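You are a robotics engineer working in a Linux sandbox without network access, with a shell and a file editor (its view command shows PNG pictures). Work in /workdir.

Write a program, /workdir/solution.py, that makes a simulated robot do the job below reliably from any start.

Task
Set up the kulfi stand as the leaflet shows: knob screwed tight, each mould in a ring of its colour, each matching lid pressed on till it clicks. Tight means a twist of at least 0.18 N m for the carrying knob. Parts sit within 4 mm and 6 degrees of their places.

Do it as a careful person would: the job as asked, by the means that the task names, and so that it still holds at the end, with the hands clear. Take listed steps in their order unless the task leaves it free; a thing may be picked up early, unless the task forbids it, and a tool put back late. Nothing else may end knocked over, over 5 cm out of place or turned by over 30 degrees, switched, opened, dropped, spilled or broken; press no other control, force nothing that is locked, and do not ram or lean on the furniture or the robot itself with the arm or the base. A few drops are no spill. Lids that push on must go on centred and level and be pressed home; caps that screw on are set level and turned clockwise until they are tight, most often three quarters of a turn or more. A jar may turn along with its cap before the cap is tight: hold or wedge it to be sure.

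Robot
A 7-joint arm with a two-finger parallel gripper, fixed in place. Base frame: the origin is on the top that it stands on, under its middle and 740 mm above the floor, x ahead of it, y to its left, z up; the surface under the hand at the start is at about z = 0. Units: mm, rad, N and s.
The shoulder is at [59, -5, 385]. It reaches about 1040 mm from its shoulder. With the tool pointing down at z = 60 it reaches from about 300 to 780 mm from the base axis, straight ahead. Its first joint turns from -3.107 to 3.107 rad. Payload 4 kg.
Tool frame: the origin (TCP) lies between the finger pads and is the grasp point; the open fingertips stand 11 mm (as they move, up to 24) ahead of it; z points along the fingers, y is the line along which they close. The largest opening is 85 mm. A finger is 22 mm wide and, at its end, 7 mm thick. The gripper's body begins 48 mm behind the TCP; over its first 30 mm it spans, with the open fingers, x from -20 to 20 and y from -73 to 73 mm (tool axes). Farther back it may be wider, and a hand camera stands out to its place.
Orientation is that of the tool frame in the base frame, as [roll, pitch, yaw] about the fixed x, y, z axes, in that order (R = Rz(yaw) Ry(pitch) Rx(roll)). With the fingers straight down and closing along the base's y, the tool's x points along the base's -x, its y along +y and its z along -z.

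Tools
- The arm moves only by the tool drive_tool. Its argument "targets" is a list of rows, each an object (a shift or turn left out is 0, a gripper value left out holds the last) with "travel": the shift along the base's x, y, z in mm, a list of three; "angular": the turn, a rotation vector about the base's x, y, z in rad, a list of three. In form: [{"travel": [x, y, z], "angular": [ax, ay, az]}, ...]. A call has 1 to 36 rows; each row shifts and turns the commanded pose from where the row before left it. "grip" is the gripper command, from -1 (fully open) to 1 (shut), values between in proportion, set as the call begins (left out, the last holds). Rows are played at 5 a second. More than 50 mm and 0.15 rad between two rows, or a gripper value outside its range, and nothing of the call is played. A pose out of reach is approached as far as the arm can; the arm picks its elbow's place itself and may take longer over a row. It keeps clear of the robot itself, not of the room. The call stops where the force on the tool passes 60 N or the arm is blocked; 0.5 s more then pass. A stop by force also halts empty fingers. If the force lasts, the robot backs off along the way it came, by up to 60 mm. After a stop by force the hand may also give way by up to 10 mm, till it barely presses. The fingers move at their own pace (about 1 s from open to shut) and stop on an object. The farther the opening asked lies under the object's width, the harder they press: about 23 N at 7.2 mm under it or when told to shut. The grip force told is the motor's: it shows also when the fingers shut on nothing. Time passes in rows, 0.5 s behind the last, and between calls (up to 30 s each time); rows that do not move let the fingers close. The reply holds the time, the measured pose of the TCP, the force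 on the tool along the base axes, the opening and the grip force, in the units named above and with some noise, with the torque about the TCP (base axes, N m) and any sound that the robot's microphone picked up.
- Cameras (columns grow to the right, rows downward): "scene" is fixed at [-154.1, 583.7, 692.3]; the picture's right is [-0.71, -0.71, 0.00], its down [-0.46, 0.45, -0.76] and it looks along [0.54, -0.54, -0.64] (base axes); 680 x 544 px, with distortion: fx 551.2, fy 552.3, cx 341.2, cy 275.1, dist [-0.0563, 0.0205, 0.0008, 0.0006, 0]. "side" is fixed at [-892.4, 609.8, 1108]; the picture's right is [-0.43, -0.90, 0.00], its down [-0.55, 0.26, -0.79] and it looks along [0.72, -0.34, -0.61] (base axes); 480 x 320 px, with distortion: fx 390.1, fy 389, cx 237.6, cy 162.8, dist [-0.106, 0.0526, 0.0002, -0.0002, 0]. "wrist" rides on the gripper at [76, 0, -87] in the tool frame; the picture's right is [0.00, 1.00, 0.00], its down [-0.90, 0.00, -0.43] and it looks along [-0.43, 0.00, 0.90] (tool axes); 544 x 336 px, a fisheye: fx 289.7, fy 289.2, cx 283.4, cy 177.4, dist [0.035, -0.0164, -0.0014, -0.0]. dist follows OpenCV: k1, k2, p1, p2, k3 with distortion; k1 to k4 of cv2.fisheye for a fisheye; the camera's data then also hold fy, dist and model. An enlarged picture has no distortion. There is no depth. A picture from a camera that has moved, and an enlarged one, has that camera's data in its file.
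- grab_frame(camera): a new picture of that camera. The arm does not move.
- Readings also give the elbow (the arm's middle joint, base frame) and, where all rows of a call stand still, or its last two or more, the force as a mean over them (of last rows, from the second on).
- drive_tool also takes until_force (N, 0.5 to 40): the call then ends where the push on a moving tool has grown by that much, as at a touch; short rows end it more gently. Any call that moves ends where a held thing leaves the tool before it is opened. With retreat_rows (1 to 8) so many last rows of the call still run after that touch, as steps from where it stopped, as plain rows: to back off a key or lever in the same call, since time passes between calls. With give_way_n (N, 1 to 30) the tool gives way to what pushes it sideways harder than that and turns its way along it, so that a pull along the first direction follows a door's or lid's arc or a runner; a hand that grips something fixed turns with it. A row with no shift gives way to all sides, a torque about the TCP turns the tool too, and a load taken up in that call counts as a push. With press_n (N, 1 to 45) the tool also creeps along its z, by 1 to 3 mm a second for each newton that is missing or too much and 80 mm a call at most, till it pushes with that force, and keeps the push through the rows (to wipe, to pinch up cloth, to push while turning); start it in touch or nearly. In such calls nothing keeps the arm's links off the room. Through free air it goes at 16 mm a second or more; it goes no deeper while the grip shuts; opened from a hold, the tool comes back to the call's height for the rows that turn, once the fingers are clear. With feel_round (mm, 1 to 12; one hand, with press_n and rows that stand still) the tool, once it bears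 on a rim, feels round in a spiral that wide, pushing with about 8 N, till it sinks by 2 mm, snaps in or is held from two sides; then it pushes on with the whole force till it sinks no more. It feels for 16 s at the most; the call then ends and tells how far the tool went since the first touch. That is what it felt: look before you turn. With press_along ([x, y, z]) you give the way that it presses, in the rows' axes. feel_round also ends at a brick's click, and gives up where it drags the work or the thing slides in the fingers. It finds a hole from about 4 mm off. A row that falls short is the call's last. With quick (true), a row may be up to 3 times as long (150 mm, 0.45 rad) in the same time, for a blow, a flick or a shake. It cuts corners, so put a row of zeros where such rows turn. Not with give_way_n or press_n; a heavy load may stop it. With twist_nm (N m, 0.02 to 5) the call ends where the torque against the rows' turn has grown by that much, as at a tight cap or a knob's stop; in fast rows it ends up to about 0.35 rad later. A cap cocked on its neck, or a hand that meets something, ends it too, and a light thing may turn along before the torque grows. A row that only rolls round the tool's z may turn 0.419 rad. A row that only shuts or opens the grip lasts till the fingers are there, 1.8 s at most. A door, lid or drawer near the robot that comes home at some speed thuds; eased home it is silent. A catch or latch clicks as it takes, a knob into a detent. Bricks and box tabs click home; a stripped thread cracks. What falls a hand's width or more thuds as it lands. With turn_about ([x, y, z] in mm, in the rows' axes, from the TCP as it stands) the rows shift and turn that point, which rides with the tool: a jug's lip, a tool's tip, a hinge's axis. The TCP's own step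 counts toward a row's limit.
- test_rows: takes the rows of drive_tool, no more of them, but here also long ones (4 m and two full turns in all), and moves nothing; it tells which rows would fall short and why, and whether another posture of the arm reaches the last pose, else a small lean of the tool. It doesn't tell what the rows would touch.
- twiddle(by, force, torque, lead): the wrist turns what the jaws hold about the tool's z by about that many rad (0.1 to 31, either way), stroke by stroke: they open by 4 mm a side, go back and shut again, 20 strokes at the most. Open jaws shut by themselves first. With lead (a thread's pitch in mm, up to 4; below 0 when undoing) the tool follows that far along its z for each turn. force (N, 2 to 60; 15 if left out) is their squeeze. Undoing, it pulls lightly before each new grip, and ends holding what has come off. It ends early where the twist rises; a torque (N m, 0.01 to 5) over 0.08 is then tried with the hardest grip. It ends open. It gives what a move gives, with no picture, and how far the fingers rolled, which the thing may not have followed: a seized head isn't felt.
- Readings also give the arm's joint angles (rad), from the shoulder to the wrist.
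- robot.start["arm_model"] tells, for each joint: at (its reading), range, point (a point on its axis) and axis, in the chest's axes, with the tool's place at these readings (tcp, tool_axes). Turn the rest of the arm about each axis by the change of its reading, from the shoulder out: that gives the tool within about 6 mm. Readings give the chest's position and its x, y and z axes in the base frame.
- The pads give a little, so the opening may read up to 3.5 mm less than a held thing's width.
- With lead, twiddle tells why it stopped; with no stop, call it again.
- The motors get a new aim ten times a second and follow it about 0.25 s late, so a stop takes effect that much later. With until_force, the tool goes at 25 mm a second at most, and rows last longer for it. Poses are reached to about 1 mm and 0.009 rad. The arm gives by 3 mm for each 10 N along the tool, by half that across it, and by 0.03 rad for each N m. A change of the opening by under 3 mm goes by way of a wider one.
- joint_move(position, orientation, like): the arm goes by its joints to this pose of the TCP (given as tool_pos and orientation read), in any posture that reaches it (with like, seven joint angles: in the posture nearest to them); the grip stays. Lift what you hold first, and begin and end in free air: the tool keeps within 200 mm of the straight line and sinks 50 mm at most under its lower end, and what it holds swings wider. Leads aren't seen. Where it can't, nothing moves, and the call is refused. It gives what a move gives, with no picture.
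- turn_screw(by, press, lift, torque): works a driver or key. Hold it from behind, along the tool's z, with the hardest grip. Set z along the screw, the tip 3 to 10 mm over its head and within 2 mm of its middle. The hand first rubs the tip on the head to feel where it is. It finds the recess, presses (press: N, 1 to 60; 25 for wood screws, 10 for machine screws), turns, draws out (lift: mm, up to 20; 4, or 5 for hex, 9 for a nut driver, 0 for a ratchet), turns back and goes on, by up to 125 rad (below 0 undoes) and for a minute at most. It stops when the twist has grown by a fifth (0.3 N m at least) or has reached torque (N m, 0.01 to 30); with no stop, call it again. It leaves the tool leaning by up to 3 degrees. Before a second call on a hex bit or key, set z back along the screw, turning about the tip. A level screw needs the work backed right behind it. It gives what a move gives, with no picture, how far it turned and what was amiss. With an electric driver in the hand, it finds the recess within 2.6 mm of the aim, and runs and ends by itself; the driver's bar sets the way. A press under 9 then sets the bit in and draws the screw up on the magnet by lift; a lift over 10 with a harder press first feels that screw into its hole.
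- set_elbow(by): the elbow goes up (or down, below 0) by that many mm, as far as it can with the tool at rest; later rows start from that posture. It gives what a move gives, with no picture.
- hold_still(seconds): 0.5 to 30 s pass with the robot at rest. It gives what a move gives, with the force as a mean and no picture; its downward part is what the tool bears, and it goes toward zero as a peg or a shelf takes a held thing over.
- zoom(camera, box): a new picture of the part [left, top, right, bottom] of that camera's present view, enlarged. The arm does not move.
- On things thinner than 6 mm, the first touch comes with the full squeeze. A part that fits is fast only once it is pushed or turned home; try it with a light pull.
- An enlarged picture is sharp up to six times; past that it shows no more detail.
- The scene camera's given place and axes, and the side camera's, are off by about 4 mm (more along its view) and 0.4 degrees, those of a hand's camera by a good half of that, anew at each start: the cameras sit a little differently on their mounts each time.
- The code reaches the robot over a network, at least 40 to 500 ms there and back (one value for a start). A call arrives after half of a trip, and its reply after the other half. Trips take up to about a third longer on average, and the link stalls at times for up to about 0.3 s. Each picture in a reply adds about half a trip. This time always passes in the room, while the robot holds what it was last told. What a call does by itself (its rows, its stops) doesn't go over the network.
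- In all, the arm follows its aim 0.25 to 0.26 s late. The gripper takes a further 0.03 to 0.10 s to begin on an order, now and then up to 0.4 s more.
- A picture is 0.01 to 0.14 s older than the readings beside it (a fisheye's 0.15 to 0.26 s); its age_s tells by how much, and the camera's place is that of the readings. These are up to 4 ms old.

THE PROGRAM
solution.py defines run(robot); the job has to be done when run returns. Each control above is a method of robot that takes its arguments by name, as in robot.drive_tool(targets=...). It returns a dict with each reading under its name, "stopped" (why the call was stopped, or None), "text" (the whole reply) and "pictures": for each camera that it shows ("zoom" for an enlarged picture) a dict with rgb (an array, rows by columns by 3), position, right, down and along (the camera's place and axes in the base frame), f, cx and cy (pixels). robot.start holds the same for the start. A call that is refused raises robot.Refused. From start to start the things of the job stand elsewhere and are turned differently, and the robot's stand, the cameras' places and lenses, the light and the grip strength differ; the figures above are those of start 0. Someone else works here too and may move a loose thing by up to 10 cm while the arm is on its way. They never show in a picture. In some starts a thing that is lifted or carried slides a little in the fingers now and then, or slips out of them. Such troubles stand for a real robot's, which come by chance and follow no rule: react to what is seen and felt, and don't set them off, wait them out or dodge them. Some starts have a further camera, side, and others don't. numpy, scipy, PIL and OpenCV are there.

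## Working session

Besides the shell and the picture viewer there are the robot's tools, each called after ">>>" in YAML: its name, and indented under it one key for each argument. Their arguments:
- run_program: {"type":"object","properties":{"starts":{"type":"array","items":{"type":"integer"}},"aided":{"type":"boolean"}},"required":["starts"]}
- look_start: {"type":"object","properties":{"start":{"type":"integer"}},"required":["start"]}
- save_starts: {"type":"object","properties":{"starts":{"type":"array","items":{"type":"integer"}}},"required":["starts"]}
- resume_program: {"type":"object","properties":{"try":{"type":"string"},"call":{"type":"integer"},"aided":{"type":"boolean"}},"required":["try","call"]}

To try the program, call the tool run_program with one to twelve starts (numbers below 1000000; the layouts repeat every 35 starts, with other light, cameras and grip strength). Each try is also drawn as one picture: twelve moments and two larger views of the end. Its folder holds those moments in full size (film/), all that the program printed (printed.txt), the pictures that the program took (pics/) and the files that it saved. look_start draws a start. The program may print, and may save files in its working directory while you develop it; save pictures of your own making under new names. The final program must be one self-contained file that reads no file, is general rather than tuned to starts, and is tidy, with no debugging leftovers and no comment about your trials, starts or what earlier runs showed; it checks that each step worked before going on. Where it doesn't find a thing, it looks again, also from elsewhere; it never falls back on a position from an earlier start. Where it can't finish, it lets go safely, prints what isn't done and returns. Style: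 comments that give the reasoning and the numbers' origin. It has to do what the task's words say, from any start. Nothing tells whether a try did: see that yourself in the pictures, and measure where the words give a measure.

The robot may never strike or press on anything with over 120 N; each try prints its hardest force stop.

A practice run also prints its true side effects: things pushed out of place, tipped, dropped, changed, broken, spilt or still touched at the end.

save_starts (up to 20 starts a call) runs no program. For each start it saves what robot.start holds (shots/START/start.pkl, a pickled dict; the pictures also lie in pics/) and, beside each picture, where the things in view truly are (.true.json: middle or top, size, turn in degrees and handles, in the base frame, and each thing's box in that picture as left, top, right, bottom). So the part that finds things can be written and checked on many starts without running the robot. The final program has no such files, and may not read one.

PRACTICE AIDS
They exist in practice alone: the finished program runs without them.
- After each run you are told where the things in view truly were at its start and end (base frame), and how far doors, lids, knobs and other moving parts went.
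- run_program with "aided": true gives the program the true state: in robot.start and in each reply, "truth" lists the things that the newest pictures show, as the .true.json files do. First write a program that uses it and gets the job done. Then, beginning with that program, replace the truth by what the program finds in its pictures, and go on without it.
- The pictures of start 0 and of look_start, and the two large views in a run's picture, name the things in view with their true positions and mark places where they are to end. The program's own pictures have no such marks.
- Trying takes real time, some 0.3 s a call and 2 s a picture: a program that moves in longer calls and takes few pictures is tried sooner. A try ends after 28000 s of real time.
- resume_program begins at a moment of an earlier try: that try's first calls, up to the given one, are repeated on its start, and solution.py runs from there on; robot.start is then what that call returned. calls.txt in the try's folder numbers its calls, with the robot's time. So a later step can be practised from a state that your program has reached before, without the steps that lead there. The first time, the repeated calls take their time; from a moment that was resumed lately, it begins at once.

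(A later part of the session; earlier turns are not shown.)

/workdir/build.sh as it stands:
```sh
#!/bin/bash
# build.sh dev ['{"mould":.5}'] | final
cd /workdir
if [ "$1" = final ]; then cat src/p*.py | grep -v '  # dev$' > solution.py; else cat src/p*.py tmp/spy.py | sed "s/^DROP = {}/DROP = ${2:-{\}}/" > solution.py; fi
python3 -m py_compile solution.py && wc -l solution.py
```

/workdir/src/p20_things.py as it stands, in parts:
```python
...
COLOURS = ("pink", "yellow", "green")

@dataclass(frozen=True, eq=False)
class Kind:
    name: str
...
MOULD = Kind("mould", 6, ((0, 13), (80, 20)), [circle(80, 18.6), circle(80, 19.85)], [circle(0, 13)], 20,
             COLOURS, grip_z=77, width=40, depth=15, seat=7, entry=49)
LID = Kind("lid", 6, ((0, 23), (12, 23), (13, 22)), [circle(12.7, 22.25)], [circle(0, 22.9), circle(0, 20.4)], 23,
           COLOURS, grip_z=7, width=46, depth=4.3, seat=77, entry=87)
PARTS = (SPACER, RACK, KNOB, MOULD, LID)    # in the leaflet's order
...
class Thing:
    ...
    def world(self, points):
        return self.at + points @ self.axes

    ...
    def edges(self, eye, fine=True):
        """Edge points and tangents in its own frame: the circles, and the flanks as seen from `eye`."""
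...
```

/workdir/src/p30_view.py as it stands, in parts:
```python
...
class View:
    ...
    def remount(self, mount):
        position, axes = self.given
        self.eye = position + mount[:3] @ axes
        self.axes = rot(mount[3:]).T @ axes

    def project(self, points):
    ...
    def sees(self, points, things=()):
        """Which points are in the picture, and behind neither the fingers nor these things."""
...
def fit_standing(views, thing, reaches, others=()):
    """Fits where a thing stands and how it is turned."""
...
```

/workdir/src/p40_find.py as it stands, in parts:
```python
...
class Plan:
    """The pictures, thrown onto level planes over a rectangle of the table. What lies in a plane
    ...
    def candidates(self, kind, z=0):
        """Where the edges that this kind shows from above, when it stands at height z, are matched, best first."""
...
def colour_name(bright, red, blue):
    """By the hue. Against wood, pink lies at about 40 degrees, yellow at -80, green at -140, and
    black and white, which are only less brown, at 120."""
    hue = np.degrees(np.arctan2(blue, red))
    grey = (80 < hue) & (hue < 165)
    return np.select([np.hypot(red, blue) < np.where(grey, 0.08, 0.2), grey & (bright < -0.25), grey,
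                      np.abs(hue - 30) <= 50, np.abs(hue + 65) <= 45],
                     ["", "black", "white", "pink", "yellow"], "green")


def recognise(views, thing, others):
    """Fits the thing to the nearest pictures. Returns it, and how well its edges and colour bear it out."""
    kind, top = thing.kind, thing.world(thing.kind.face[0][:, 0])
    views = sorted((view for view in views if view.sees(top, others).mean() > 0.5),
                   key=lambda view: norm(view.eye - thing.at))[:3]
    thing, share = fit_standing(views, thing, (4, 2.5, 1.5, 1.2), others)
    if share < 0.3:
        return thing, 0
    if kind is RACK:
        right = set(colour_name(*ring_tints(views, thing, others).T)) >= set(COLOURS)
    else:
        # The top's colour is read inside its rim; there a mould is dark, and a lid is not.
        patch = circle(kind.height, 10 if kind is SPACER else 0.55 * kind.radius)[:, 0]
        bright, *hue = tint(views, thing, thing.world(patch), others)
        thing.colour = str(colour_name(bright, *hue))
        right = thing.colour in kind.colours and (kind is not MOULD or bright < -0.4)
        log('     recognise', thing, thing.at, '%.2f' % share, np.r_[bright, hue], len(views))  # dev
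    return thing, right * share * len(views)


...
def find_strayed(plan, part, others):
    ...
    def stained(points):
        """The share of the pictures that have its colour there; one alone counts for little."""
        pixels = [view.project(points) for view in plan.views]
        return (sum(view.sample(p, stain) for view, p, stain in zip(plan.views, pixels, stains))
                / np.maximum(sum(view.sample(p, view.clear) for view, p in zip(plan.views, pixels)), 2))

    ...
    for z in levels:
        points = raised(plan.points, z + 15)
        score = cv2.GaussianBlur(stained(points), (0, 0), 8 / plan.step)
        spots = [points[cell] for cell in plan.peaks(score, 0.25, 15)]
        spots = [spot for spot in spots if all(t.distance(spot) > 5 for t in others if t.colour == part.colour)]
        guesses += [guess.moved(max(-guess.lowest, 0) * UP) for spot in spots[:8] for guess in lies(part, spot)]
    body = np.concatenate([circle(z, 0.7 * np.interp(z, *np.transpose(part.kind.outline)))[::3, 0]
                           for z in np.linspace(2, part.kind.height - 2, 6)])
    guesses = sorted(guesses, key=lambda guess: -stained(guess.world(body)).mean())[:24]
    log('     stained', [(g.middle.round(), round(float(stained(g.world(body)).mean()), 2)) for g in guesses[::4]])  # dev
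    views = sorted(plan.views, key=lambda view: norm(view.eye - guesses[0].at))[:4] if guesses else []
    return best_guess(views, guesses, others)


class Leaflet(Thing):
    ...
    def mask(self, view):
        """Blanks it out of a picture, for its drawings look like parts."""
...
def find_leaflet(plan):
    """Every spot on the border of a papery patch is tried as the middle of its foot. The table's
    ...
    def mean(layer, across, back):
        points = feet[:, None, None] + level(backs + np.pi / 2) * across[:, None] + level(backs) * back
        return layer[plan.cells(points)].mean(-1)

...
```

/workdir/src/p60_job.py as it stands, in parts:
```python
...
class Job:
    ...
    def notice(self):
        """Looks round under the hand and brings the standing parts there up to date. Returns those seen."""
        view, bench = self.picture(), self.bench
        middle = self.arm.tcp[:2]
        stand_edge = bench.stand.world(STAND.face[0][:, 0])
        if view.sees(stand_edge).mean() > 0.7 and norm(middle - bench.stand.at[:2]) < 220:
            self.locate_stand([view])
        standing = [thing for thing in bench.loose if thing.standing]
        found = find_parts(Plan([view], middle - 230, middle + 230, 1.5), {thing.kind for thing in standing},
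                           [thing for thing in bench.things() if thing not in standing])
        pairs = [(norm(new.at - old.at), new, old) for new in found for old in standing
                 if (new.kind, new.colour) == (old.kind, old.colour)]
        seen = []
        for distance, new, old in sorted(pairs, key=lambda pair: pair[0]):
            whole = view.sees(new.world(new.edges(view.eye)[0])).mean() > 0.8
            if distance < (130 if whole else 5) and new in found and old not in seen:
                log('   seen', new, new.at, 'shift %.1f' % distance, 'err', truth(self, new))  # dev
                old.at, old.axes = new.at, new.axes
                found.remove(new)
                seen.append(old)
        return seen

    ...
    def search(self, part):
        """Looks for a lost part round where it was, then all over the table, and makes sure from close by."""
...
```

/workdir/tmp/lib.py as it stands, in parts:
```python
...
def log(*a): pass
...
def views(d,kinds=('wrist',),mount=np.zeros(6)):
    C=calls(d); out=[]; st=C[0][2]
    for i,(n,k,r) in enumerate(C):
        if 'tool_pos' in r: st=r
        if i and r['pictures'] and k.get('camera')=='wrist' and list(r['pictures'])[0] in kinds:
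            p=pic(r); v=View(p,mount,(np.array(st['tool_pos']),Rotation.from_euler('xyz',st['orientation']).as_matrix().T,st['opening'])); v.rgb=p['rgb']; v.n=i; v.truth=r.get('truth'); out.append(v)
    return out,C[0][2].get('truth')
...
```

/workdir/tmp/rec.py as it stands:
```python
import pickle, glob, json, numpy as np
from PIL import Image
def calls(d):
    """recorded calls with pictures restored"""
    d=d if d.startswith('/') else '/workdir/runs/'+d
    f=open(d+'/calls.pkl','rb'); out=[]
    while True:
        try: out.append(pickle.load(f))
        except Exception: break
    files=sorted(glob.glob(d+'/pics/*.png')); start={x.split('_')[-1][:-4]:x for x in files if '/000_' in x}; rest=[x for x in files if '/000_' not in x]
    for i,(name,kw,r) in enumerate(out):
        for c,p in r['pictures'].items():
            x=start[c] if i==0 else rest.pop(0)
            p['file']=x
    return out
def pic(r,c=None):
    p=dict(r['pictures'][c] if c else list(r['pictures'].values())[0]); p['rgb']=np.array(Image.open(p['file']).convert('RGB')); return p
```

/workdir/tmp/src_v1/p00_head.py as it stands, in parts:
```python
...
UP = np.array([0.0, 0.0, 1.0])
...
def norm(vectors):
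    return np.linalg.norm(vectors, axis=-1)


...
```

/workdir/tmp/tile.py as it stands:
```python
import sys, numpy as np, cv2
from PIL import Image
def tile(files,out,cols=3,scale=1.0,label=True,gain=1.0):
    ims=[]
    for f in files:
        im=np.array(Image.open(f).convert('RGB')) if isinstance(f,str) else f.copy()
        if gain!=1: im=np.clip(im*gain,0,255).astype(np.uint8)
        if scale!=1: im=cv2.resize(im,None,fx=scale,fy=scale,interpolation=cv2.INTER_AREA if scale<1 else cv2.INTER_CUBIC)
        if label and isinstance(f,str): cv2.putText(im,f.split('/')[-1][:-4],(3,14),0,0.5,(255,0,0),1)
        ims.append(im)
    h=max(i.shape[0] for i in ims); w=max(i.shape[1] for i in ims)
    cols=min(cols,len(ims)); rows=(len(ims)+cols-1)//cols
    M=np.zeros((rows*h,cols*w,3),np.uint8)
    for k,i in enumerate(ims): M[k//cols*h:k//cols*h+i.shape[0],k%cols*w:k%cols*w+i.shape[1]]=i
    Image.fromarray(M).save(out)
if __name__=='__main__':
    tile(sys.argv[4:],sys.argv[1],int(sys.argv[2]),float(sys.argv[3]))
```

```bash
cd /workdir; wc -l src/*.py | tail -3; cat > tmp/a4.py <<'E'
from lib import *
import lib,re
d=sys.argv[1]
V,T=views(d); V=V[:12]
m=re.search(r'calibrate \[(.*?)\] \[(.*?)\] (0\.[789]|1)',open(f'/workdir/runs/{d}/log.txt').read())
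mount=np.r_[np.array(m[1].split(),float)[3:],np.array(m[2].split(),float)/1000]
L=find_leaflet(Plan(V[:9],(-400,-1000),(1200,1000),4))
for v in V: L.mask(v); v.remount(mount)
p=np.array([392,-220,0.])
P=Plan(V,(-200,-800),(1050,800),2)
for k in PARTS:
    print(k.name,[(i,round(s,2),t.at) for i,(s,t) in enumerate(P.candidates(k)) if norm(t.at-p)<40])
lib.log=print
print(recognise(V,Thing(LID,p),[]))
ims=[]
for v in V:
    u=v.project(p+7*UP).astype(int)
    if (u>30).all() and (u<v.size-30).all(): ims.append(cv2.resize(v.rgb[u[1]-30:u[1]+30,u[0]-30:u[0]+30],None,fx=3,fy=3))
tile(ims,'/workdir/tmp/a.png',12)
print([ (t['name'],t['centre']) for t in T if norm(np.array(t['centre'])-p)<90])
E
cd tmp; python3 a4.py 020_start22
```

```text
  157 src/p50_bench.py
  660 src/p60_job.py
 1600 total
spacer []
rack []
knob []
mould []
lid [(1, np.float64(0.89), array([ 392., -220.,    0.]))]
     recognise lid [ 393.54 -218.56    0.  ] 0.81 [ 0.17  0.05 -0.17] 3
(Thing(kind=Kind(name='lid', count=6, outline=((0, 23), (12, 23), (13, 22)), face=[array([[[ 22.25,   0.  ,  12.7 ],
        [  0.  ,   1.  ,   0.  ]],

       [[ 22.02,   3.17,  12.7 ],
        [ -0.14,   0.99,   0.  ]],

       [[ 21.35,   6.27,  12.7 ],
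        [ -0.28,   0.96,   0.  ]],

       [[ 20.24,   9.24,  12.7 ],
        [ -0.42,   0.91,   0.  ]],

       [[ 18.72,  12.03,  12.7 ],
        [ -0.54,   0.84,   0.  ]],

       [[ 16.82,  14.57,  12.7 ],
        [ -0.65,   0.76,   0.  ]],

       [[ 14.57,  16.82,  12.7 ],
        [ -0.76,   0.65,   0.  ]],

       [[ 12.03,  18.72,  12.7 ],
        [ -0.84,   0.54,   0.  ]],

       [[  9.24,  20.24,  12.7 ],
        [ -0.91,   0.42,   0.  ]],

       [[  6.27,  21.35,  12.7 ],
        [ -0.96,   0.28,   0.  ]],

       [[  3.17,  22.02,  12.7 ],
        [ -0.99,   0.14,   0.  ]],

       [[  0.  ,  22.25,  12.7 ],
        [ -1.  ,   0.  ,   0.  ]],

       [[ -3.17,  22.02,  12.7 ],
        [ -0.99,  -0.14,   0.  ]],

       [[ -6.27,  21.35,  12.7 ],
        [ -0.96,  -0.28,   0.  ]],

       [[ -9.24,  20.24,  12.7 ],
        [ -0.91,  -0.42,   0.  ]],

       [[-12.03,  18.72,  12.7 ],
        [ -0.84,  -0.54,   0.  ]],

       [[-14.57,  16.82,  12.7 ],
        [ -0.76,  -0.65,   0.  ]],

       [[-16.82,  14.57,  12.7 ],
        [ -0.65,  -0.76,   0.  ]],

       [[-18.72,  12.03,  12.7 ],
        [ -0.54,  -0.84,   0.  ]],

       [[-20.24,   9.24,  12.7 ],
        [ -0.42,  -0.91,   0.  ]],

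       [[-21.35,   6.27,  12.7 ],
        [ -0.28,  -0.96,   0.  ]],

       [[-22.02,   3.17,  12.7 ],
        [ -0.14,  -0.99,   0.  ]],

       [[-22.25,   0.  ,  12.7 ],
        [ -0.  ,  -1.  ,   0.  ]],

       [[-22.02,  -3.17,  12.7 ],
        [  0.14,  -0.99,   0.  ]],

       [[-21.35,  -6.27,  12.7 ],
        [  0.28,  -0.96,   0.  ]],

       [[-20.24,  -9.24,  12.7 ],
        [  0.42,  -0.91,   0.  ]],

       [[-18.72, -12.03,  12.7 ],
        [  0.54,  -0.84,   0.  ]],

       [[-16.82, -14.57,  12.7 ],
        [  0.65,  -0.76,   0.  ]],

       [[-14.57, -16.82,  12.7 ],
        [  0.76,  -0.65,   0.  ]],

       [[-12.03, -18.72,  12.7 ],
        [  0.84,  -0.54,   0.  ]],

       [[ -9.24, -20.24,  12.7 ],
        [  0.91,  -0.42,   0.  ]],

       [[ -6.27, -21.35,  12.7 ],
        [  0.96,  -0.28,   0.  ]],

       [[ -3.17, -22.02,  12.7 ],
        [  0.99,  -0.14,   0.  ]],

       [[ -0.  , -22.25,  12.7 ],
        [  1.  ,  -0.  ,   0.  ]],

       [[  3.17, -22.02,  12.7 ],
        [  0.99,   0.14,  -0.  ]],

       [[  6.27, -21.35,  12.7 ],
        [  0.96,   0.28,  -0.  ]],

       [[  9.24, -20.24,  12.7 ],
        [  0.91,   0.42,  -0.  ]],

       [[ 12.03, -18.72,  12.7 ],
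        [  0.84,   0.54,  -0.  ]],

       [[ 14.57, -16.82,  12.7 ],
        [  0.76,   0.65,  -0.  ]],

       [[ 16.82, -14.57,  12.7 ],
        [  0.65,   0.76,  -0.  ]],

       [[ 18.72, -12.03,  12.7 ],
        [  0.54,   0.84,  -0.  ]],

       [[ 20.24,  -9.24,  12.7 ],
        [  0.42,   0.91,  -0.  ]],

       [[ 21.35,  -6.27,  12.7 ],
        [  0.28,   0.96,  -0.  ]],

       [[ 22.02,  -3.17,  12.7 ],
        [  0.14,   0.99,  -0.  ]]])], edges=[array([[[ 22.9 ,   0.  ,   0.  ],
        [  0.  ,   1.  ,   0.  ]],

       [[ 22.68,   3.19,   0.  ],
        [ -0.14,   0.99,   0.  ]],

       [[ 22.01,   6.31,   0.  ],
        [ -0.28,   0.96,   0.  ]],

       [[ 20.92,   9.31,   0.  ],
        [ -0.41,   0.91,   0.  ]],

       [[ 19.42,  12.14,   0.  ],
        [ -0.53,   0.85,   0.  ]],

       [[ 17.54,  14.72,   0.  ],
        [ -0.64,   0.77,   0.  ]],

       [[ 15.32,  17.02,   0.  ],
        [ -0.74,   0.67,   0.  ]],

       [[ 12.81,  18.98,   0.  ],
        [ -0.83,   0.56,   0.  ]],

       [[ 10.04,  20.58,   0.  ],
        [ -0.9 ,   0.44,   0.  ]],

       [[  7.08,  21.78,   0.  ],
        [ -0.95,   0.31,   0.  ]],

       [[  3.98,  22.55,   0.  ],
        [ -0.98,   0.17,   0.  ]],

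       [[  0.8 ,  22.89,   0.  ],
        [ -1.  ,   0.03,   0.  ]],

       [[ -2.39,  22.77,   0.  ],
        [ -0.99,  -0.1 ,   0.  ]],

       [[ -5.54,  22.22,   0.  ],
        [ -0.97,  -0.24,   0.  ]],

       [[ -8.58,  21.23,   0.  ],
        [ -0.93,  -0.37,   0.  ]],

       [[-11.45,  19.83,   0.  ],
        [ -0.87,  -0.5 ,   0.  ]],

       [[-14.1 ,  18.05,   0.  ],
        [ -0.79,  -0.62,   0.  ]],

       [[-16.47,  15.91,   0.  ],
        [ -0.69,  -0.72,   0.  ]],

       [[-18.53,  13.46,   0.  ],
        [ -0.59,  -0.81,   0.  ]],

       [[-20.22,  10.75,   0.  ],
        [ -0.47,  -0.88,   0.  ]],

       [[-21.52,   7.83,   0.  ],
        [ -0.34,  -0.94,   0.  ]],

       [[-22.4 ,   4.76,   0.  ],
        [ -0.21,  -0.98,   0.  ]],

       [[-22.84,   1.6 ,   0.  ],
        [ -0.07,  -1.  ,   0.  ]],

       [[-22.84,  -1.6 ,   0.  ],
        [  0.07,  -1.  ,   0.  ]],

       [[-22.4 ,  -4.76,   0.  ],
        [  0.21,  -0.98,   0.  ]],

       [[-21.52,  -7.83,   0.  ],
        [  0.34,  -0.94,   0.  ]],

       [[-20.22, -10.75,   0.  ],
        [  0.47,  -0.88,   0.  ]],

       [[-18.53, -13.46,   0.  ],
        [  0.59,  -0.81,   0.  ]],

       [[-16.47, -15.91,   0.  ],
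        [  0.69,  -0.72,   0.  ]],

       [[-14.1 , -18.05,   0.  ],
        [  0.79,  -0.62,   0.  ]],

       [[-11.45, -19.83,   0.  ],
        [  0.87,  -0.5 ,   0.  ]],

       [[ -8.58, -21.23,   0.  ],
        [  0.93,  -0.37,   0.  ]],

       [[ -5.54, -22.22,   0.  ],
        [  0.97,  -0.24,   0.  ]],

       [[ -2.39, -22.77,   0.  ],
        [  0.99,  -0.1 ,   0.  ]],

       [[  0.8 , -22.89,   0.  ],
        [  1.  ,   0.03,  -0.  ]],

       [[  3.98, -22.55,   0.  ],
        [  0.98,   0.17,  -0.  ]],

       [[  7.08, -21.78,   0.  ],
        [  0.95,   0.31,  -0.  ]],

       [[ 10.04, -20.58,   0.  ],
        [  0.9 ,   0.44,  -0.  ]],

       [[ 12.81, -18.98,   0.  ],
        [  0.83,   0.56,  -0.  ]],

       [[ 15.32, -17.02,   0.  ],
        [  0.74,   0.67,  -0.  ]],

       [[ 17.54, -14.72,   0.  ],
        [  0.64,   0.77,  -0.  ]],

       [[ 19.42, -12.14,   0.  ],
        [  0.53,   0.85,  -0.  ]],

       [[ 20.92,  -9.31,   0.  ],
        [  0.41,   0.91,  -0.  ]],

       [[ 22.01,  -6.31,   0.  ],
        [  0.28,   0.96,  -0.  ]],

       [[ 22.68,  -3.19,   0.  ],
        [  0.14,   0.99,  -0.  ]]]), array([[[ 20.4 ,   0.  ,   0.  ],
        [  0.  ,   1.  ,   0.  ]],

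       [[ 20.15,   3.19,   0.  ],
        [ -0.16,   0.99,   0.  ]],

       [[ 19.4 ,   6.3 ,   0.  ],
        [ -0.31,   0.95,   0.  ]],

       [[ 18.18,   9.26,   0.  ],
        [ -0.45,   0.89,   0.  ]],

       [[ 16.5 ,  11.99,   0.  ],
        [ -0.59,   0.81,   0.  ]],

       [[ 14.42,  14.42,   0.  ],
        [ -0.71,   0.71,   0.  ]],

       [[ 11.99,  16.5 ,   0.  ],
        [ -0.81,   0.59,   0.  ]],

       [[  9.26,  18.18,   0.  ],
        [ -0.89,   0.45,   0.  ]],

       [[  6.3 ,  19.4 ,   0.  ],
        [ -0.95,   0.31,   0.  ]],

       [[  3.19,  20.15,   0.  ],
        [ -0.99,   0.16,   0.  ]],

       [[  0.  ,  20.4 ,   0.  ],
        [ -1.  ,   0.  ,   0.  ]],

       [[ -3.19,  20.15,   0.  ],
        [ -0.99,  -0.16,   0.  ]],

       [[ -6.3 ,  19.4 ,   0.  ],
        [ -0.95,  -0.31,   0.  ]],

       [[ -9.26,  18.18,   0.  ],
        [ -0.89,  -0.45,   0.  ]],

       [[-11.99,  16.5 ,   0.  ],
        [ -0.81,  -0.59,   0.  ]],

       [[-14.42,  14.42,   0.  ],
        [ -0.71,  -0.71,   0.  ]],

       [[-16.5 ,  11.99,   0.  ],
        [ -0.59,  -0.81,   0.  ]],

       [[-18.18,   9.26,   0.  ],
        [ -0.45,  -0.89,   0.  ]],

       [[-19.4 ,   6.3 ,   0.  ],
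        [ -0.31,  -0.95,   0.  ]],

       [[-20.15,   3.19,   0.  ],
        [ -0.16,  -0.99,   0.  ]],

       [[-20.4 ,   0.  ,   0.  ],
        [ -0.  ,  -1.  ,   0.  ]],

       [[-20.15,  -3.19,   0.  ],
        [  0.16,  -0.99,   0.  ]],

       [[-19.4 ,  -6.3 ,   0.  ],
        [  0.31,  -0.95,   0.  ]],

       [[-18.18,  -9.26,   0.  ],
        [  0.45,  -0.89,   0.  ]],

       [[-16.5 , -11.99,   0.  ],
        [  0.59,  -0.81,   0.  ]],

       [[-14.42, -14.42,   0.  ],
        [  0.71,  -0.71,   0.  ]],

       [[-11.99, -16.5 ,   0.  ],
        [  0.81,  -0.59,   0.  ]],

       [[ -9.26, -18.18,   0.  ],
        [  0.89,  -0.45,   0.  ]],

       [[ -6.3 , -19.4 ,   0.  ],
        [  0.95,  -0.31,   0.  ]],

       [[ -3.19, -20.15,   0.  ],
        [  0.99,  -0.16,   0.  ]],

       [[ -0.  , -20.4 ,   0.  ],
        [  1.  ,  -0.  ,   0.  ]],

       [[  3.19, -20.15,   0.  ],
        [  0.99,   0.16,  -0.  ]],

       [[  6.3 , -19.4 ,   0.  ],
        [  0.95,   0.31,  -0.  ]],

       [[  9.26, -18.18,   0.  ],
        [  0.89,   0.45,  -0.  ]],

       [[ 11.99, -16.5 ,   0.  ],
        [  0.81,   0.59,  -0.  ]],

       [[ 14.42, -14.42,   0.  ],
        [  0.71,   0.71,  -0.  ]],

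       [[ 16.5 , -11.99,   0.  ],
        [  0.59,   0.81,  -0.  ]],

       [[ 18.18,  -9.26,   0.  ],
        [  0.45,   0.89,  -0.  ]],

       [[ 19.4 ,  -6.3 ,   0.  ],
        [  0.31,   0.95,  -0.  ]],

       [[ 20.15,  -3.19,   0.  ],
        [  0.16,   0.99,  -0.  ]]])], radius=23, colours=('pink', 'yellow', 'green'), grip_z=7, width=46, depth=4.3, seat=77, entry=87), at=array([ 393.54, -218.56,    0.  ]), axes=array([[ 1., -0.,  0.],
       [ 0.,  1.,  0.],
       [ 0.,  0.,  1.]]), colour=''), np.float64(0.0))
[('mould lid', [392.0, -220.0, 7.0])]
```

View /workdir/tmp/a.png

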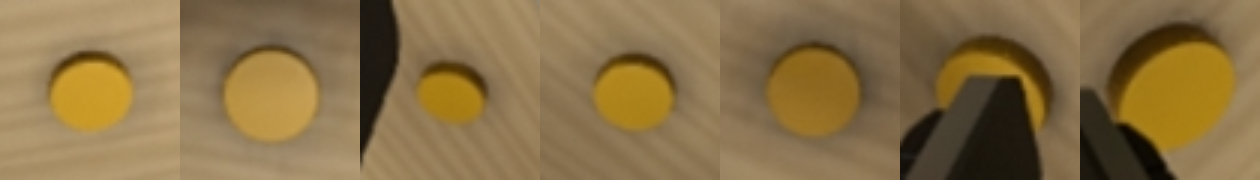

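```bash
cd /workdir; cat > tmp/ed.py <<'E'
def edit(f,*pairs):
    f='/workdir/src/'+f
    s=open(f).read()
    for a,b in pairs:
        assert s.count(a)==1,(f,a,s.count(a))
        s=s.replace(a,b)
    open(f,'w').write(s)
E
cd tmp; python3 - <<'E'
from ed import edit
edit('p40_find.py',
('''                      np.abs(hue - 30) <= 50, np.abs(hue + 65) <= 45],
                     ["", "black", "white", "pink", "yellow"], "green")''','''                      np.abs(hue - 45) <= 35, np.abs(hue + 78) <= 32, np.abs(hue) > 110],
                     ["", "black", "white", *COLOURS], "")'''),
('''                   key=lambda view: norm(view.eye - thing.at))[:3]
    thing, share = fit_standing(views, thing, (4, 2.5, 1.5, 1.2), others)''','''                   key=lambda view: norm(view.eye - thing.at))[:6 if kind is LID else 3]    # a lid may glare
    thing, share = fit_standing(views[:3], thing, (4, 2.5, 1.5, 1.2), others)'''),
('''        right = thing.colour in kind.colours and (kind is not MOULD or bright < -0.4)
''','''        right = thing.colour in kind.colours and (kind is not MOULD or bright < -0.4)
        if kind is LID and not right and bright > 0 and share > 0.5:
            thing.colour, right = "pale", True
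'''),
('''    guesses = sorted(guesses, key=lambda guess: -stained(guess.world(body)).mean())[:24]
''','''    covered = {guess: stained(guess.world(body)).mean() for guess in guesses}
    guesses = [guess for guess in sorted(covered, key=covered.get, reverse=True)[:24] if covered[guess] > 0.3]
'''))
edit('p60_job.py',
('''        pairs = [(norm(new.at - old.at), new, old) for new in found for old in standing
                 if (new.kind, new.colour) == (old.kind, old.colour)]
''','''        pairs = [(norm(new.at - old.at), new, old) for new in found for old in standing
                 if new.kind is old.kind and new.colour in (old.colour, "pale")]
'''),
('''            whole = view.sees(new.world(new.edges(view.eye)[0])).mean() > 0.8
            if distance < (130 if whole else 5) and''','''            # Someone may have moved it by 100 mm, but to believe that takes a clear sight of it.
            clear = view.sees(new.world(new.edges(view.eye)[0]), [new]).mean() > 0.5 and new.colour == old.colour \\
                and view.sees(new.world(new.edges(view.eye)[0])).mean() > 0.8
            if distance < (130 if clear else 8) and'''))
edit('p60_job.py',('''view.sees(new.world(new.edges(view.eye)[0]), [new]).mean() > 0.5 and new.colour == old.colour \\
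                and view.sees(new.world(new.edges(view.eye)[0])).mean() > 0.8''','''new.colour == old.colour and view.sees(new.world(new.edges(view.eye)[0])).mean() > 0.8'''))
edit('p20_things.py',('@dataclass(frozen=True, eq=False)\nclass Kind','@dataclass(frozen=True, eq=False, repr=False)\nclass Kind'))
E
python3 a3.py 017_start{2,8,14} 020_start{0,10,13,16,22,3,32,8} | cut -c1-100 | awk '/FALSE/{n[$1]++; next}{print $1,$2,"false",n[$1]}'; cd ..; ./build.sh dev
```

```text
017_start2 14 false 1
017_start8 14 false 
017_start14 14 false 
020_start0 14 false 2
020_start10 14 false 
020_start13 14 false 
020_start16 14 false 1
020_start22 14 false 3
020_start3 14 false 5
020_start32 14 false 
020_start8 14 false 2
1662 solution.py
```

>>> run_program:
  starts: [10,13,22,8,16,34]
  aided: true

```text
start 10: the program ran to its end; ended at 299 s after 222 calls; force stops 0; side effects: none; picture: runs/021_start10/film.png
truly, at the start (base frame, mm): kulfi stand middle [217.0, 184.0, 44.0], turned -1.0 degrees; spacer tube middle [374.0, 323.0, 18.0], turned -38.0 degrees; ring rack middle [-9.0, 262.0, 15.0], turned 0.0 degrees; kulfi mould middle [541.0, 164.0, 40.0], turned -156.0 degrees; kulfi mould middle [366.0, 196.0, 40.0], turned -155.0 degrees; kulfi mould middle [470.0, 441.0, 40.0], turned 179.0 degrees; kulfi mould middle [406.0, 396.0, 40.0], turned 57.0 degrees; kulfi mould middle [537.0, 496.0, 40.0], turned 101.0 degrees; kulfi mould middle [467.0, 221.0, 40.0], turned -60.0 degrees; carrying knob middle [22.0, 383.0, 29.0], turned 174.0 degrees; mould lid middle [489.0, 322.0, 7.0], turned 87.0 degrees; mould lid middle [241.0, 356.0, 7.0], turned 98.0 degrees; mould lid middle [378.0, 117.0, 7.0], turned 22.0 degrees; mould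 lid middle [490.0, -50.0, 7.0], turned 115.0 degrees; mould lid middle [302.0, 51.0, 7.0], turned -174.0 degrees; mould lid middle [465.0, 73.0, 7.0], turned -4.0 degrees
truly, at the end (base frame, mm): kulfi stand middle [221.0, 189.0, 44.0], turned -1.0 degrees; spacer tube middle [221.0, 189.0, 25.0], turned -57.0 degrees; ring rack middle [221.0, 189.0, 58.0], turned -2.0 degrees; kulfi mould middle [541.0, 164.0, 40.0], turned -156.0 degrees; kulfi mould middle [366.0, 196.0, 40.0], turned -155.0 degrees; kulfi mould middle [470.0, 441.0, 40.0], turned 179.0 degrees; kulfi mould middle [406.0, 396.0, 40.0], turned 57.0 degrees; kulfi mould middle [537.0, 496.0, 40.0], turned 101.0 degrees; kulfi mould middle [467.0, 221.0, 40.0], turned -60.0 degrees; carrying knob middle [-63.0, 365.0, 29.0], turned 174.0 degrees; mould lid middle [489.0, 322.0, 7.0], turned 87.0 degrees; mould lid middle [241.0, 356.0, 7.0], turned 98.0 degrees; mould lid middle [378.0, 117.0, 7.0], turned 22.0 degrees; mould lid middle [490.0, -50.0, 7.0], turned 115.0 degrees; mould lid middle [302.0, 51.0, 7.0], turned -174.0 degrees; mould lid middle [465.0, 73.0, 7.0], turned -4.0 degrees
the black knob is not between the fingers; looking again
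   at call 77
out of reach, approached as far as the arm can; looking again
   at call 114
it found no way there; nothing moved; looking again
   at call 117
it found no way there; nothing moved; looking again
   at call 120
it found no way there; nothing moved; looking again
   at call 123
it found no way there; nothing moved; looking again
   at call 126
it found no way there; nothing moved; looking again
   at call 129
it found no way there; nothing moved; looking again
   at call 132
it found no way there; nothing moved; looking again
   at call 135
it found no way there; nothing moved; looking again
   at call 138
it found no way there; nothing moved; looking again
   at call 141
it found no way there; nothing moved; looking again
   at call 144
it found no way there; nothing moved; looking again
   at call 147
it found no way there; nothing moved; looking again
   at call 150
it found no way there; nothing moved; looking again
   at call 153
it found no way there; nothing moved; looking again
   at call 156
it found no way there; nothing moved; looking again
   at call 159
it found no way there; nothing moved; looking again
   at call 162
it found no way there; nothing moved; looking again
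   at call 165
it found no way there; nothing moved; looking again
   at call 168
it found no way there; nothing moved; looking again
   at call 171
it found no way there; nothing moved; looking again
   at call 174
it found no way there; nothing moved; looking again
   at call 177
it found no way there; nothing moved; looking again
   at call 180
it found no way there; nothing moved; looking again
   at call 183
it found no way there; nothing moved; looking again
   at call 186
it found no way there; nothing moved; looking again
   at call 189
it found no way there; nothing moved; looking again
   at call 192
it found no way there; nothing moved; looking again
   at call 195
not done: knob, mould, mould, mould, mould, mould, mould, lid, lid, lid, lid, lid, lid, tightening the knob

start 13: the program ran to its end; ended at 757 s after 452 calls; force stops 0; side effects: none; picture: runs/021_start13/film.png
truly, at the start (base frame, mm): kulfi stand middle [345.0, -69.0, 44.0], turned -35.0 degrees; spacer tube middle [154.0, -141.0, 18.0], turned 170.0 degrees; ring rack middle [248.0, 175.0, 15.0], turned 16.0 degrees; kulfi mould middle [810.0, -43.0, 40.0], turned 114.0 degrees; kulfi mould middle [374.0, -453.0, 40.0], turned 165.0 degrees; kulfi mould middle [450.0, 94.0, 40.0], turned 140.0 degrees; kulfi mould middle [204.0, -252.0, 40.0], turned -36.0 degrees; kulfi mould middle [571.0, -58.0, 40.0], turned -112.0 degrees; kulfi mould middle [617.0, -112.0, 40.0], turned -28.0 degrees; carrying knob middle [537.0, -163.0, 29.0], turned -158.0 degrees; mould lid middle [717.0, -51.0, 7.0], turned -40.0 degrees; mould lid middle [539.0, -256.0, 7.0], turned -78.0 degrees; mould lid middle [644.0, -212.0, 7.0], turned 169.0 degrees; mould lid middle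 [469.0, -377.0, 7.0], turned -59.0 degrees; mould lid middle [418.0, -204.0, 7.0], turned -36.0 degrees; mould lid middle [316.0, -290.0, 7.0], turned -112.0 degrees
truly, at the end (base frame, mm): kulfi stand middle [349.0, -75.0, 44.0], turned -41.0 degrees; spacer tube middle [349.0, -75.0, 25.0], turned 160.0 degrees; ring rack middle [349.0, -74.0, 58.0], turned 19.0 degrees; kulfi mould middle [407.0, -55.0, 47.0], turned -4.0 degrees; kulfi mould middle [337.0, -135.0, 47.0], turned -137.0 degrees; kulfi mould middle [395.0, -115.0, 47.0], turned 119.0 degrees; kulfi mould middle [291.0, -94.0, 47.0], turned 17.0 degrees; kulfi mould middle [361.0, -13.0, 47.0], turned -168.0 degrees; kulfi mould middle [302.0, -34.0, 47.0], turned -55.0 degrees; carrying knob middle [349.0, -75.0, 101.0], turned 179.0 degrees; mould lid middle [717.0, -51.0, 7.0], turned -40.0 degrees; mould lid middle [361.0, -13.0, 84.0], turned -135.0 degrees; mould lid middle [367.0, -350.0, 7.0], turned -173.0 degrees; mould lid middle [407.0, -55.0, 84.0], turned -123.0 degrees; mould lid middle [337.0, -135.0, 84.0], turned 73.0 degrees; mould lid middle [302.0, -34.0, 84.0], turned -102.0 degrees
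the pink lid is not between the fingers; looking again
   at call 340
it found no way there; nothing moved; looking again
   at call 371
it found no way there; nothing moved; looking again
   at call 373
it found no way there; nothing moved; looking again
   at call 375
it found no way there; nothing moved; looking again
   at call 377
it found no way there; nothing moved; looking again
   at call 379
it found no way there; nothing moved; looking again
   at call 381
it found no way there; nothing moved; looking again
   at call 383
it found no way there; nothing moved; looking again
   at call 385
it found no way there; nothing moved; looking again
   at call 387
it found no way there; nothing moved; looking again
   at call 389
it found no way there; nothing moved; looking again
   at call 391
it found no way there; nothing moved; looking again
   at call 393
it found no way there; nothing moved; looking again
   at call 395
it found no way there; nothing moved; looking again
   at call 397
it found no way there; nothing moved; looking again
   at call 399
it found no way there; nothing moved; looking again
   at call 401
it found no way there; nothing moved; looking again
   at call 403
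it found no way there; nothing moved; looking again
   at call 405
it found no way there; nothing moved; looking again
   at call 407
it found no way there; nothing moved; looking again
   at call 409
it found no way there; nothing moved; looking again
   at call 411
it found no way there; nothing moved; looking again
   at call 413
it found no way there; nothing moved; looking again
   at call 415
it found no way there; nothing moved; looking again
   at call 417
it found no way there; nothing moved; looking again
   at call 419
it found no way there; nothing moved; looking again
   at call 421
not done: lid, lid

start 22: the program ran to its end; ended at 754 s after 372 calls; force stops 0; side effects: none; picture: runs/021_start22/film.png
truly, at the start (base frame, mm): kulfi stand middle [502.0, -85.0, 44.0], turned -45.0 degrees; spacer tube middle [846.0, -151.0, 18.0], turned 24.0 degrees; ring rack middle [368.0, 121.0, 15.0], turned 74.0 degrees; kulfi mould middle [644.0, -174.0, 40.0], turned 115.0 degrees; kulfi mould middle [709.0, -116.0, 40.0], turned -37.0 degrees; kulfi mould middle [586.0, 64.0, 40.0], turned 36.0 degrees; kulfi mould middle [790.0, -95.0, 40.0], turned -166.0 degrees; kulfi mould middle [918.0, -126.0, 40.0], turned -83.0 degrees; kulfi mould middle [668.0, 1.0, 40.0], turned -145.0 degrees; carrying knob middle [667.0, -272.0, 29.0], turned 17.0 degrees; mould lid middle [825.0, -221.0, 7.0], turned -126.0 degrees; mould lid middle [392.0, -220.0, 7.0], turned 15.0 degrees; mould lid middle [494.0, -395.0, 7.0], turned -48.0 degrees; mould lid middle [585.0, -249.0, 7.0], turned -134.0 degrees; mould lid middle [551.0, -314.0, 7.0], turned -17.0 degrees; mould lid middle [686.0, -350.0, 7.0], turned 131.0 degrees
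truly, at the end (base frame, mm): kulfi stand middle [503.0, -85.0, 44.0], turned -46.0 degrees; spacer tube middle [502.0, -85.0, 25.0], turned 22.0 degrees; ring rack middle [503.0, -85.0, 58.0], turned 74.0 degrees; kulfi mould middle [520.0, -25.0, 47.0], turned 69.0 degrees; kulfi mould middle [545.0, -129.0, 47.0], turned -87.0 degrees; kulfi mould middle [562.0, -70.0, 47.0], turned 90.0 degrees; kulfi mould middle [486.0, -146.0, 47.0], turned -80.0 degrees; kulfi mould middle [461.0, -41.0, 47.0], turned -126.0 degrees; kulfi mould middle [442.0, -100.0, 47.0], turned -145.0 degrees; carrying knob middle [503.0, -85.0, 101.0], turned -8.0 degrees; mould lid middle [520.0, -25.0, 84.0], turned -106.0 degrees; mould lid middle [545.0, -129.0, 84.0], turned 33.0 degrees; mould lid middle [562.0, -70.0, 84.0], turned -74.0 degrees; mould lid middle [486.0, -146.0, 84.0], turned 165.0 degrees; mould lid middle [461.0, -41.0, 84.0], turned 7.0 degrees; mould lid middle [442.0, -100.0, 84.0], turned 146.0 degrees
the yellow lid is not between the fingers; looking again
   at call 287
the stand is set up

start 8: the program ran to its end; ended at 591 s after 326 calls; force stops 0; side effects: none; picture: runs/021_start8/film.png
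truly, at the start (base frame, mm): kulfi stand middle [396.0, -50.0, 44.0], turned -45.0 degrees; spacer tube middle [373.0, 207.0, 18.0], turned -120.0 degrees; ring rack middle [234.0, 119.0, 15.0], turned -37.0 degrees; kulfi mould middle [554.0, -95.0, 40.0], turned -76.0 degrees; kulfi mould middle [331.0, -191.0, 40.0], turned 24.0 degrees; kulfi mould middle [673.0, -42.0, 40.0], turned 117.0 degrees; kulfi mould middle [806.0, -95.0, 40.0], turned 103.0 degrees; kulfi mould middle [493.0, -252.0, 40.0], turned 89.0 degrees; kulfi mould middle [536.0, -21.0, 40.0], turned 47.0 degrees; carrying knob middle [423.0, 125.0, 29.0], turned 103.0 degrees; mould lid middle [360.0, -261.0, 7.0], turned -30.0 degrees; mould lid middle [418.0, -373.0, 7.0], turned -26.0 degrees; mould lid middle [682.0, -161.0, 7.0], turned -114.0 degrees; mould lid middle [588.0, -334.0, 7.0], turned 106.0 degrees; mould lid middle [469.0, -176.0, 7.0], turned -59.0 degrees; mould lid middle [606.0, -4.0, 7.0], turned -119.0 degrees
truly, at the end (base frame, mm): kulfi stand middle [397.0, -52.0, 44.0], turned -45.0 degrees; spacer tube middle [396.0, -52.0, 25.0], turned -116.0 degrees; ring rack middle [396.0, -52.0, 58.0], turned -45.0 degrees; kulfi mould middle [439.0, -96.0, 47.0], turned -79.0 degrees; kulfi mould middle [335.0, -68.0, 47.0], turned 75.0 degrees; kulfi mould middle [413.0, 9.0, 47.0], turned -178.0 degrees; kulfi mould middle [352.0, -9.0, 47.0], turned 77.0 degrees; kulfi mould middle [455.0, -36.0, 47.0], turned 144.0 degrees; kulfi mould middle [379.0, -111.0, 47.0], turned 38.0 degrees; carrying knob middle [396.0, -52.0, 101.0], turned 93.0 degrees; mould lid middle [439.0, -96.0, 84.0], turned -94.0 degrees; mould lid middle [455.0, -36.0, 84.0], turned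 -37.0 degrees; mould lid middle [379.0, -111.0, 84.0], turned 2.0 degrees; mould lid middle [352.0, -9.0, 84.0], turned 46.0 degrees; mould lid middle [335.0, -68.0, 84.0], turned -148.0 degrees; mould lid middle [413.0, 9.0, 84.0], turned -140.0 degrees
the stand is set up

start 16: the program crashed; ended at 180 s after 70 calls; force stops 0; side effects: none; picture: runs/021_start16/film.png
truly, at the start (base frame, mm): kulfi stand middle [475.0, -37.0, 44.0], turned -44.0 degrees; spacer tube middle [467.0, 122.0, 18.0], turned -49.0 degrees; ring rack middle [276.0, 106.0, 15.0], turned -16.0 degrees; kulfi mould middle [628.0, -9.0, 40.0], turned 136.0 degrees; kulfi mould middle [362.0, -214.0, 40.0], turned -38.0 degrees; kulfi mould middle [778.0, 26.0, 40.0], turned 41.0 degrees; kulfi mould middle [838.0, -87.0, 40.0], turned -82.0 degrees; kulfi mould middle [729.0, -33.0, 40.0], turned -87.0 degrees; kulfi mould middle [657.0, -89.0, 40.0], turned 89.0 degrees; carrying knob middle [577.0, 37.0, 29.0], turned -46.0 degrees; mould lid middle [482.0, -235.0, 7.0], turned -152.0 degrees; mould lid middle [412.0, -323.0, 7.0], turned -82.0 degrees; mould lid middle [583.0, -262.0, 7.0], turned -14.0 degrees; mould lid middle [682.0, -294.0, 7.0], turned 61.0 degrees; mould lid middle [558.0, -168.0, 7.0], turned -31.0 degrees; mould lid middle [736.0, -157.0, 7.0], turned -142.0 degrees
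truly, at the end (base frame, mm): kulfi stand middle [472.0, -38.0, 44.0], turned -44.0 degrees; spacer tube middle [472.0, -38.0, 25.0], turned -49.0 degrees; ring rack middle [291.0, 169.0, 15.0], turned -18.0 degrees; kulfi mould middle [628.0, -9.0, 40.0], turned 136.0 degrees; kulfi mould middle [362.0, -214.0, 40.0], turned -38.0 degrees; kulfi mould middle [778.0, 26.0, 40.0], turned 41.0 degrees; kulfi mould middle [838.0, -87.0, 40.0], turned -82.0 degrees; kulfi mould middle [729.0, -33.0, 40.0], turned -87.0 degrees; kulfi mould middle [657.0, -89.0, 40.0], turned 89.0 degrees; carrying knob middle [577.0, 37.0, 29.0], turned -46.0 degrees; mould lid middle [482.0, -235.0, 7.0], turned -152.0 degrees; mould lid middle [412.0, -323.0, 7.0], turned -82.0 degrees; mould lid middle [583.0, -262.0, 7.0], turned -14.0 degrees; mould lid middle [682.0, -294.0, 7.0], turned 61.0 degrees; mould lid middle [558.0, -168.0, 7.0], turned -31.0 degrees; mould lid middle [736.0, -157.0, 7.0], turned -142.0 degrees
the rack is not between the fingers; looking again
   at call 55
Traceback (most recent call last):
  File "solution.py", line 1593, in run
    job.step()
    ~~~~~~~~^^
  File "solution.py", line 1559, in step
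    self.search(self.lost[0])
    ~~~~~~~~~~~^^^^^^^^^^^^^^
  File "solution.py", line 1171, in search
    found, share = find_strayed(plan, part, others)
                   ~~~~~~~~~~~~^^^^^^^^^^^^^^^^^^^^
  File "solution.py", line 668, in find_strayed
    return best_guess(plan.views, guesses, others)
  File "solution.py", line 658, in best_guess
    log('     guesses', [(t.middle.round(), t.axes[2].round(1), round(float(s), 2), round(float(rank((t, s))))) for t, s in fine])  # dev
                                                                                    ~~~~~^^^^^^^^^^^^^^^^^^^^^
OverflowError: cannot convert float infinity to integer

start 34: the program crashed; ended at 471 s after 268 calls; force stops 0; side effects: none; picture: runs/021_start34/film.png
truly, at the start (base frame, mm): kulfi stand middle [293.0, -263.0, 44.0], turned -91.0 degrees; spacer tube middle [449.0, -213.0, 18.0], turned 58.0 degrees; ring rack middle [295.0, -3.0, 15.0], turned -56.0 degrees; kulfi mould middle [377.0, -572.0, 40.0], turned -145.0 degrees; kulfi mould middle [339.0, -483.0, 40.0], turned -18.0 degrees; kulfi mould middle [201.0, -517.0, 40.0], turned -69.0 degrees; kulfi mould middle [471.0, -321.0, 40.0], turned -158.0 degrees; kulfi mould middle [449.0, -531.0, 40.0], turned -39.0 degrees; kulfi mould middle [321.0, -405.0, 40.0], turned 176.0 degrees; carrying knob middle [215.0, -421.0, 29.0], turned -81.0 degrees; mould lid middle [40.0, -339.0, 7.0], turned -71.0 degrees; mould lid middle [115.0, -449.0, 7.0], turned 66.0 degrees; mould lid middle [270.0, -488.0, 7.0], turned -84.0 degrees; mould lid middle [296.0, -598.0, 7.0], turned 25.0 degrees; mould lid middle [558.0, -466.0, 7.0], turned -126.0 degrees; mould lid middle [85.0, -231.0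, 7.0], turned 166.0 degrees
truly, at the end (base frame, mm): kulfi stand middle [293.0, -263.0, 44.0], turned -91.0 degrees; spacer tube middle [404.0, -321.0, 12.0], turned 14.0 degrees; ring rack middle [295.0, -3.0, 15.0], turned -56.0 degrees; kulfi mould middle [377.0, -572.0, 40.0], turned -145.0 degrees; kulfi mould middle [339.0, -483.0, 40.0], turned -18.0 degrees; kulfi mould middle [201.0, -517.0, 40.0], turned -69.0 degrees; kulfi mould middle [471.0, -321.0, 40.0], turned -158.0 degrees; kulfi mould middle [449.0, -531.0, 40.0], turned -39.0 degrees; kulfi mould middle [321.0, -405.0, 40.0], turned 176.0 degrees; carrying knob middle [215.0, -421.0, 29.0], turned -81.0 degrees; mould lid middle [40.0, -339.0, 7.0], turned -71.0 degrees; mould lid middle [115.0, -449.0, 7.0], turned 66.0 degrees; mould lid middle [270.0, -488.0, 7.0], turned -84.0 degrees; mould lid middle [296.0, -598.0, 7.0], turned 25.0 degrees; mould lid middle [558.0, -466.0, 7.0], turned -126.0 degrees; mould lid middle [85.0, -231.0, 7.0], turned 166.0 degrees
stopped in row 10: the held thing left the tool; the commanded pose is now the measured one; looking again
   at call 37
the white spacer was dropped
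the white spacer was not found; looking again
   at call 81
the white spacer was not found; looking again
   at call 126
the white spacer was not found; looking again
   at call 164
the white spacer was not found; looking again
   at call 209
the white spacer was not found; looking again
   at call 254
Traceback (most recent call last):
  File "solution.py", line 1593, in run
    job.step()
    ~~~~~~~~^^
  File "solution.py", line 1559, in step
    self.search(self.lost[0])
    ~~~~~~~~~~~^^^^^^^^^^^^^^
  File "solution.py", line 1171, in search
    found, share = find_strayed(plan, part, others)
                   ~~~~~~~~~~~~^^^^^^^^^^^^^^^^^^^^
  File "solution.py", line 693, in find_strayed
    return best_guess(views, guesses, others)
  File "solution.py", line 658, in best_guess
    log('     guesses', [(t.middle.round(), t.axes[2].round(1), round(float(s), 2), round(float(rank((t, s))))) for t, s in fine])  # dev
                                                                                    ~~~~~^^^^^^^^^^^^^^^^^^^^^
OverflowError: cannot convert float infinity to integer
```

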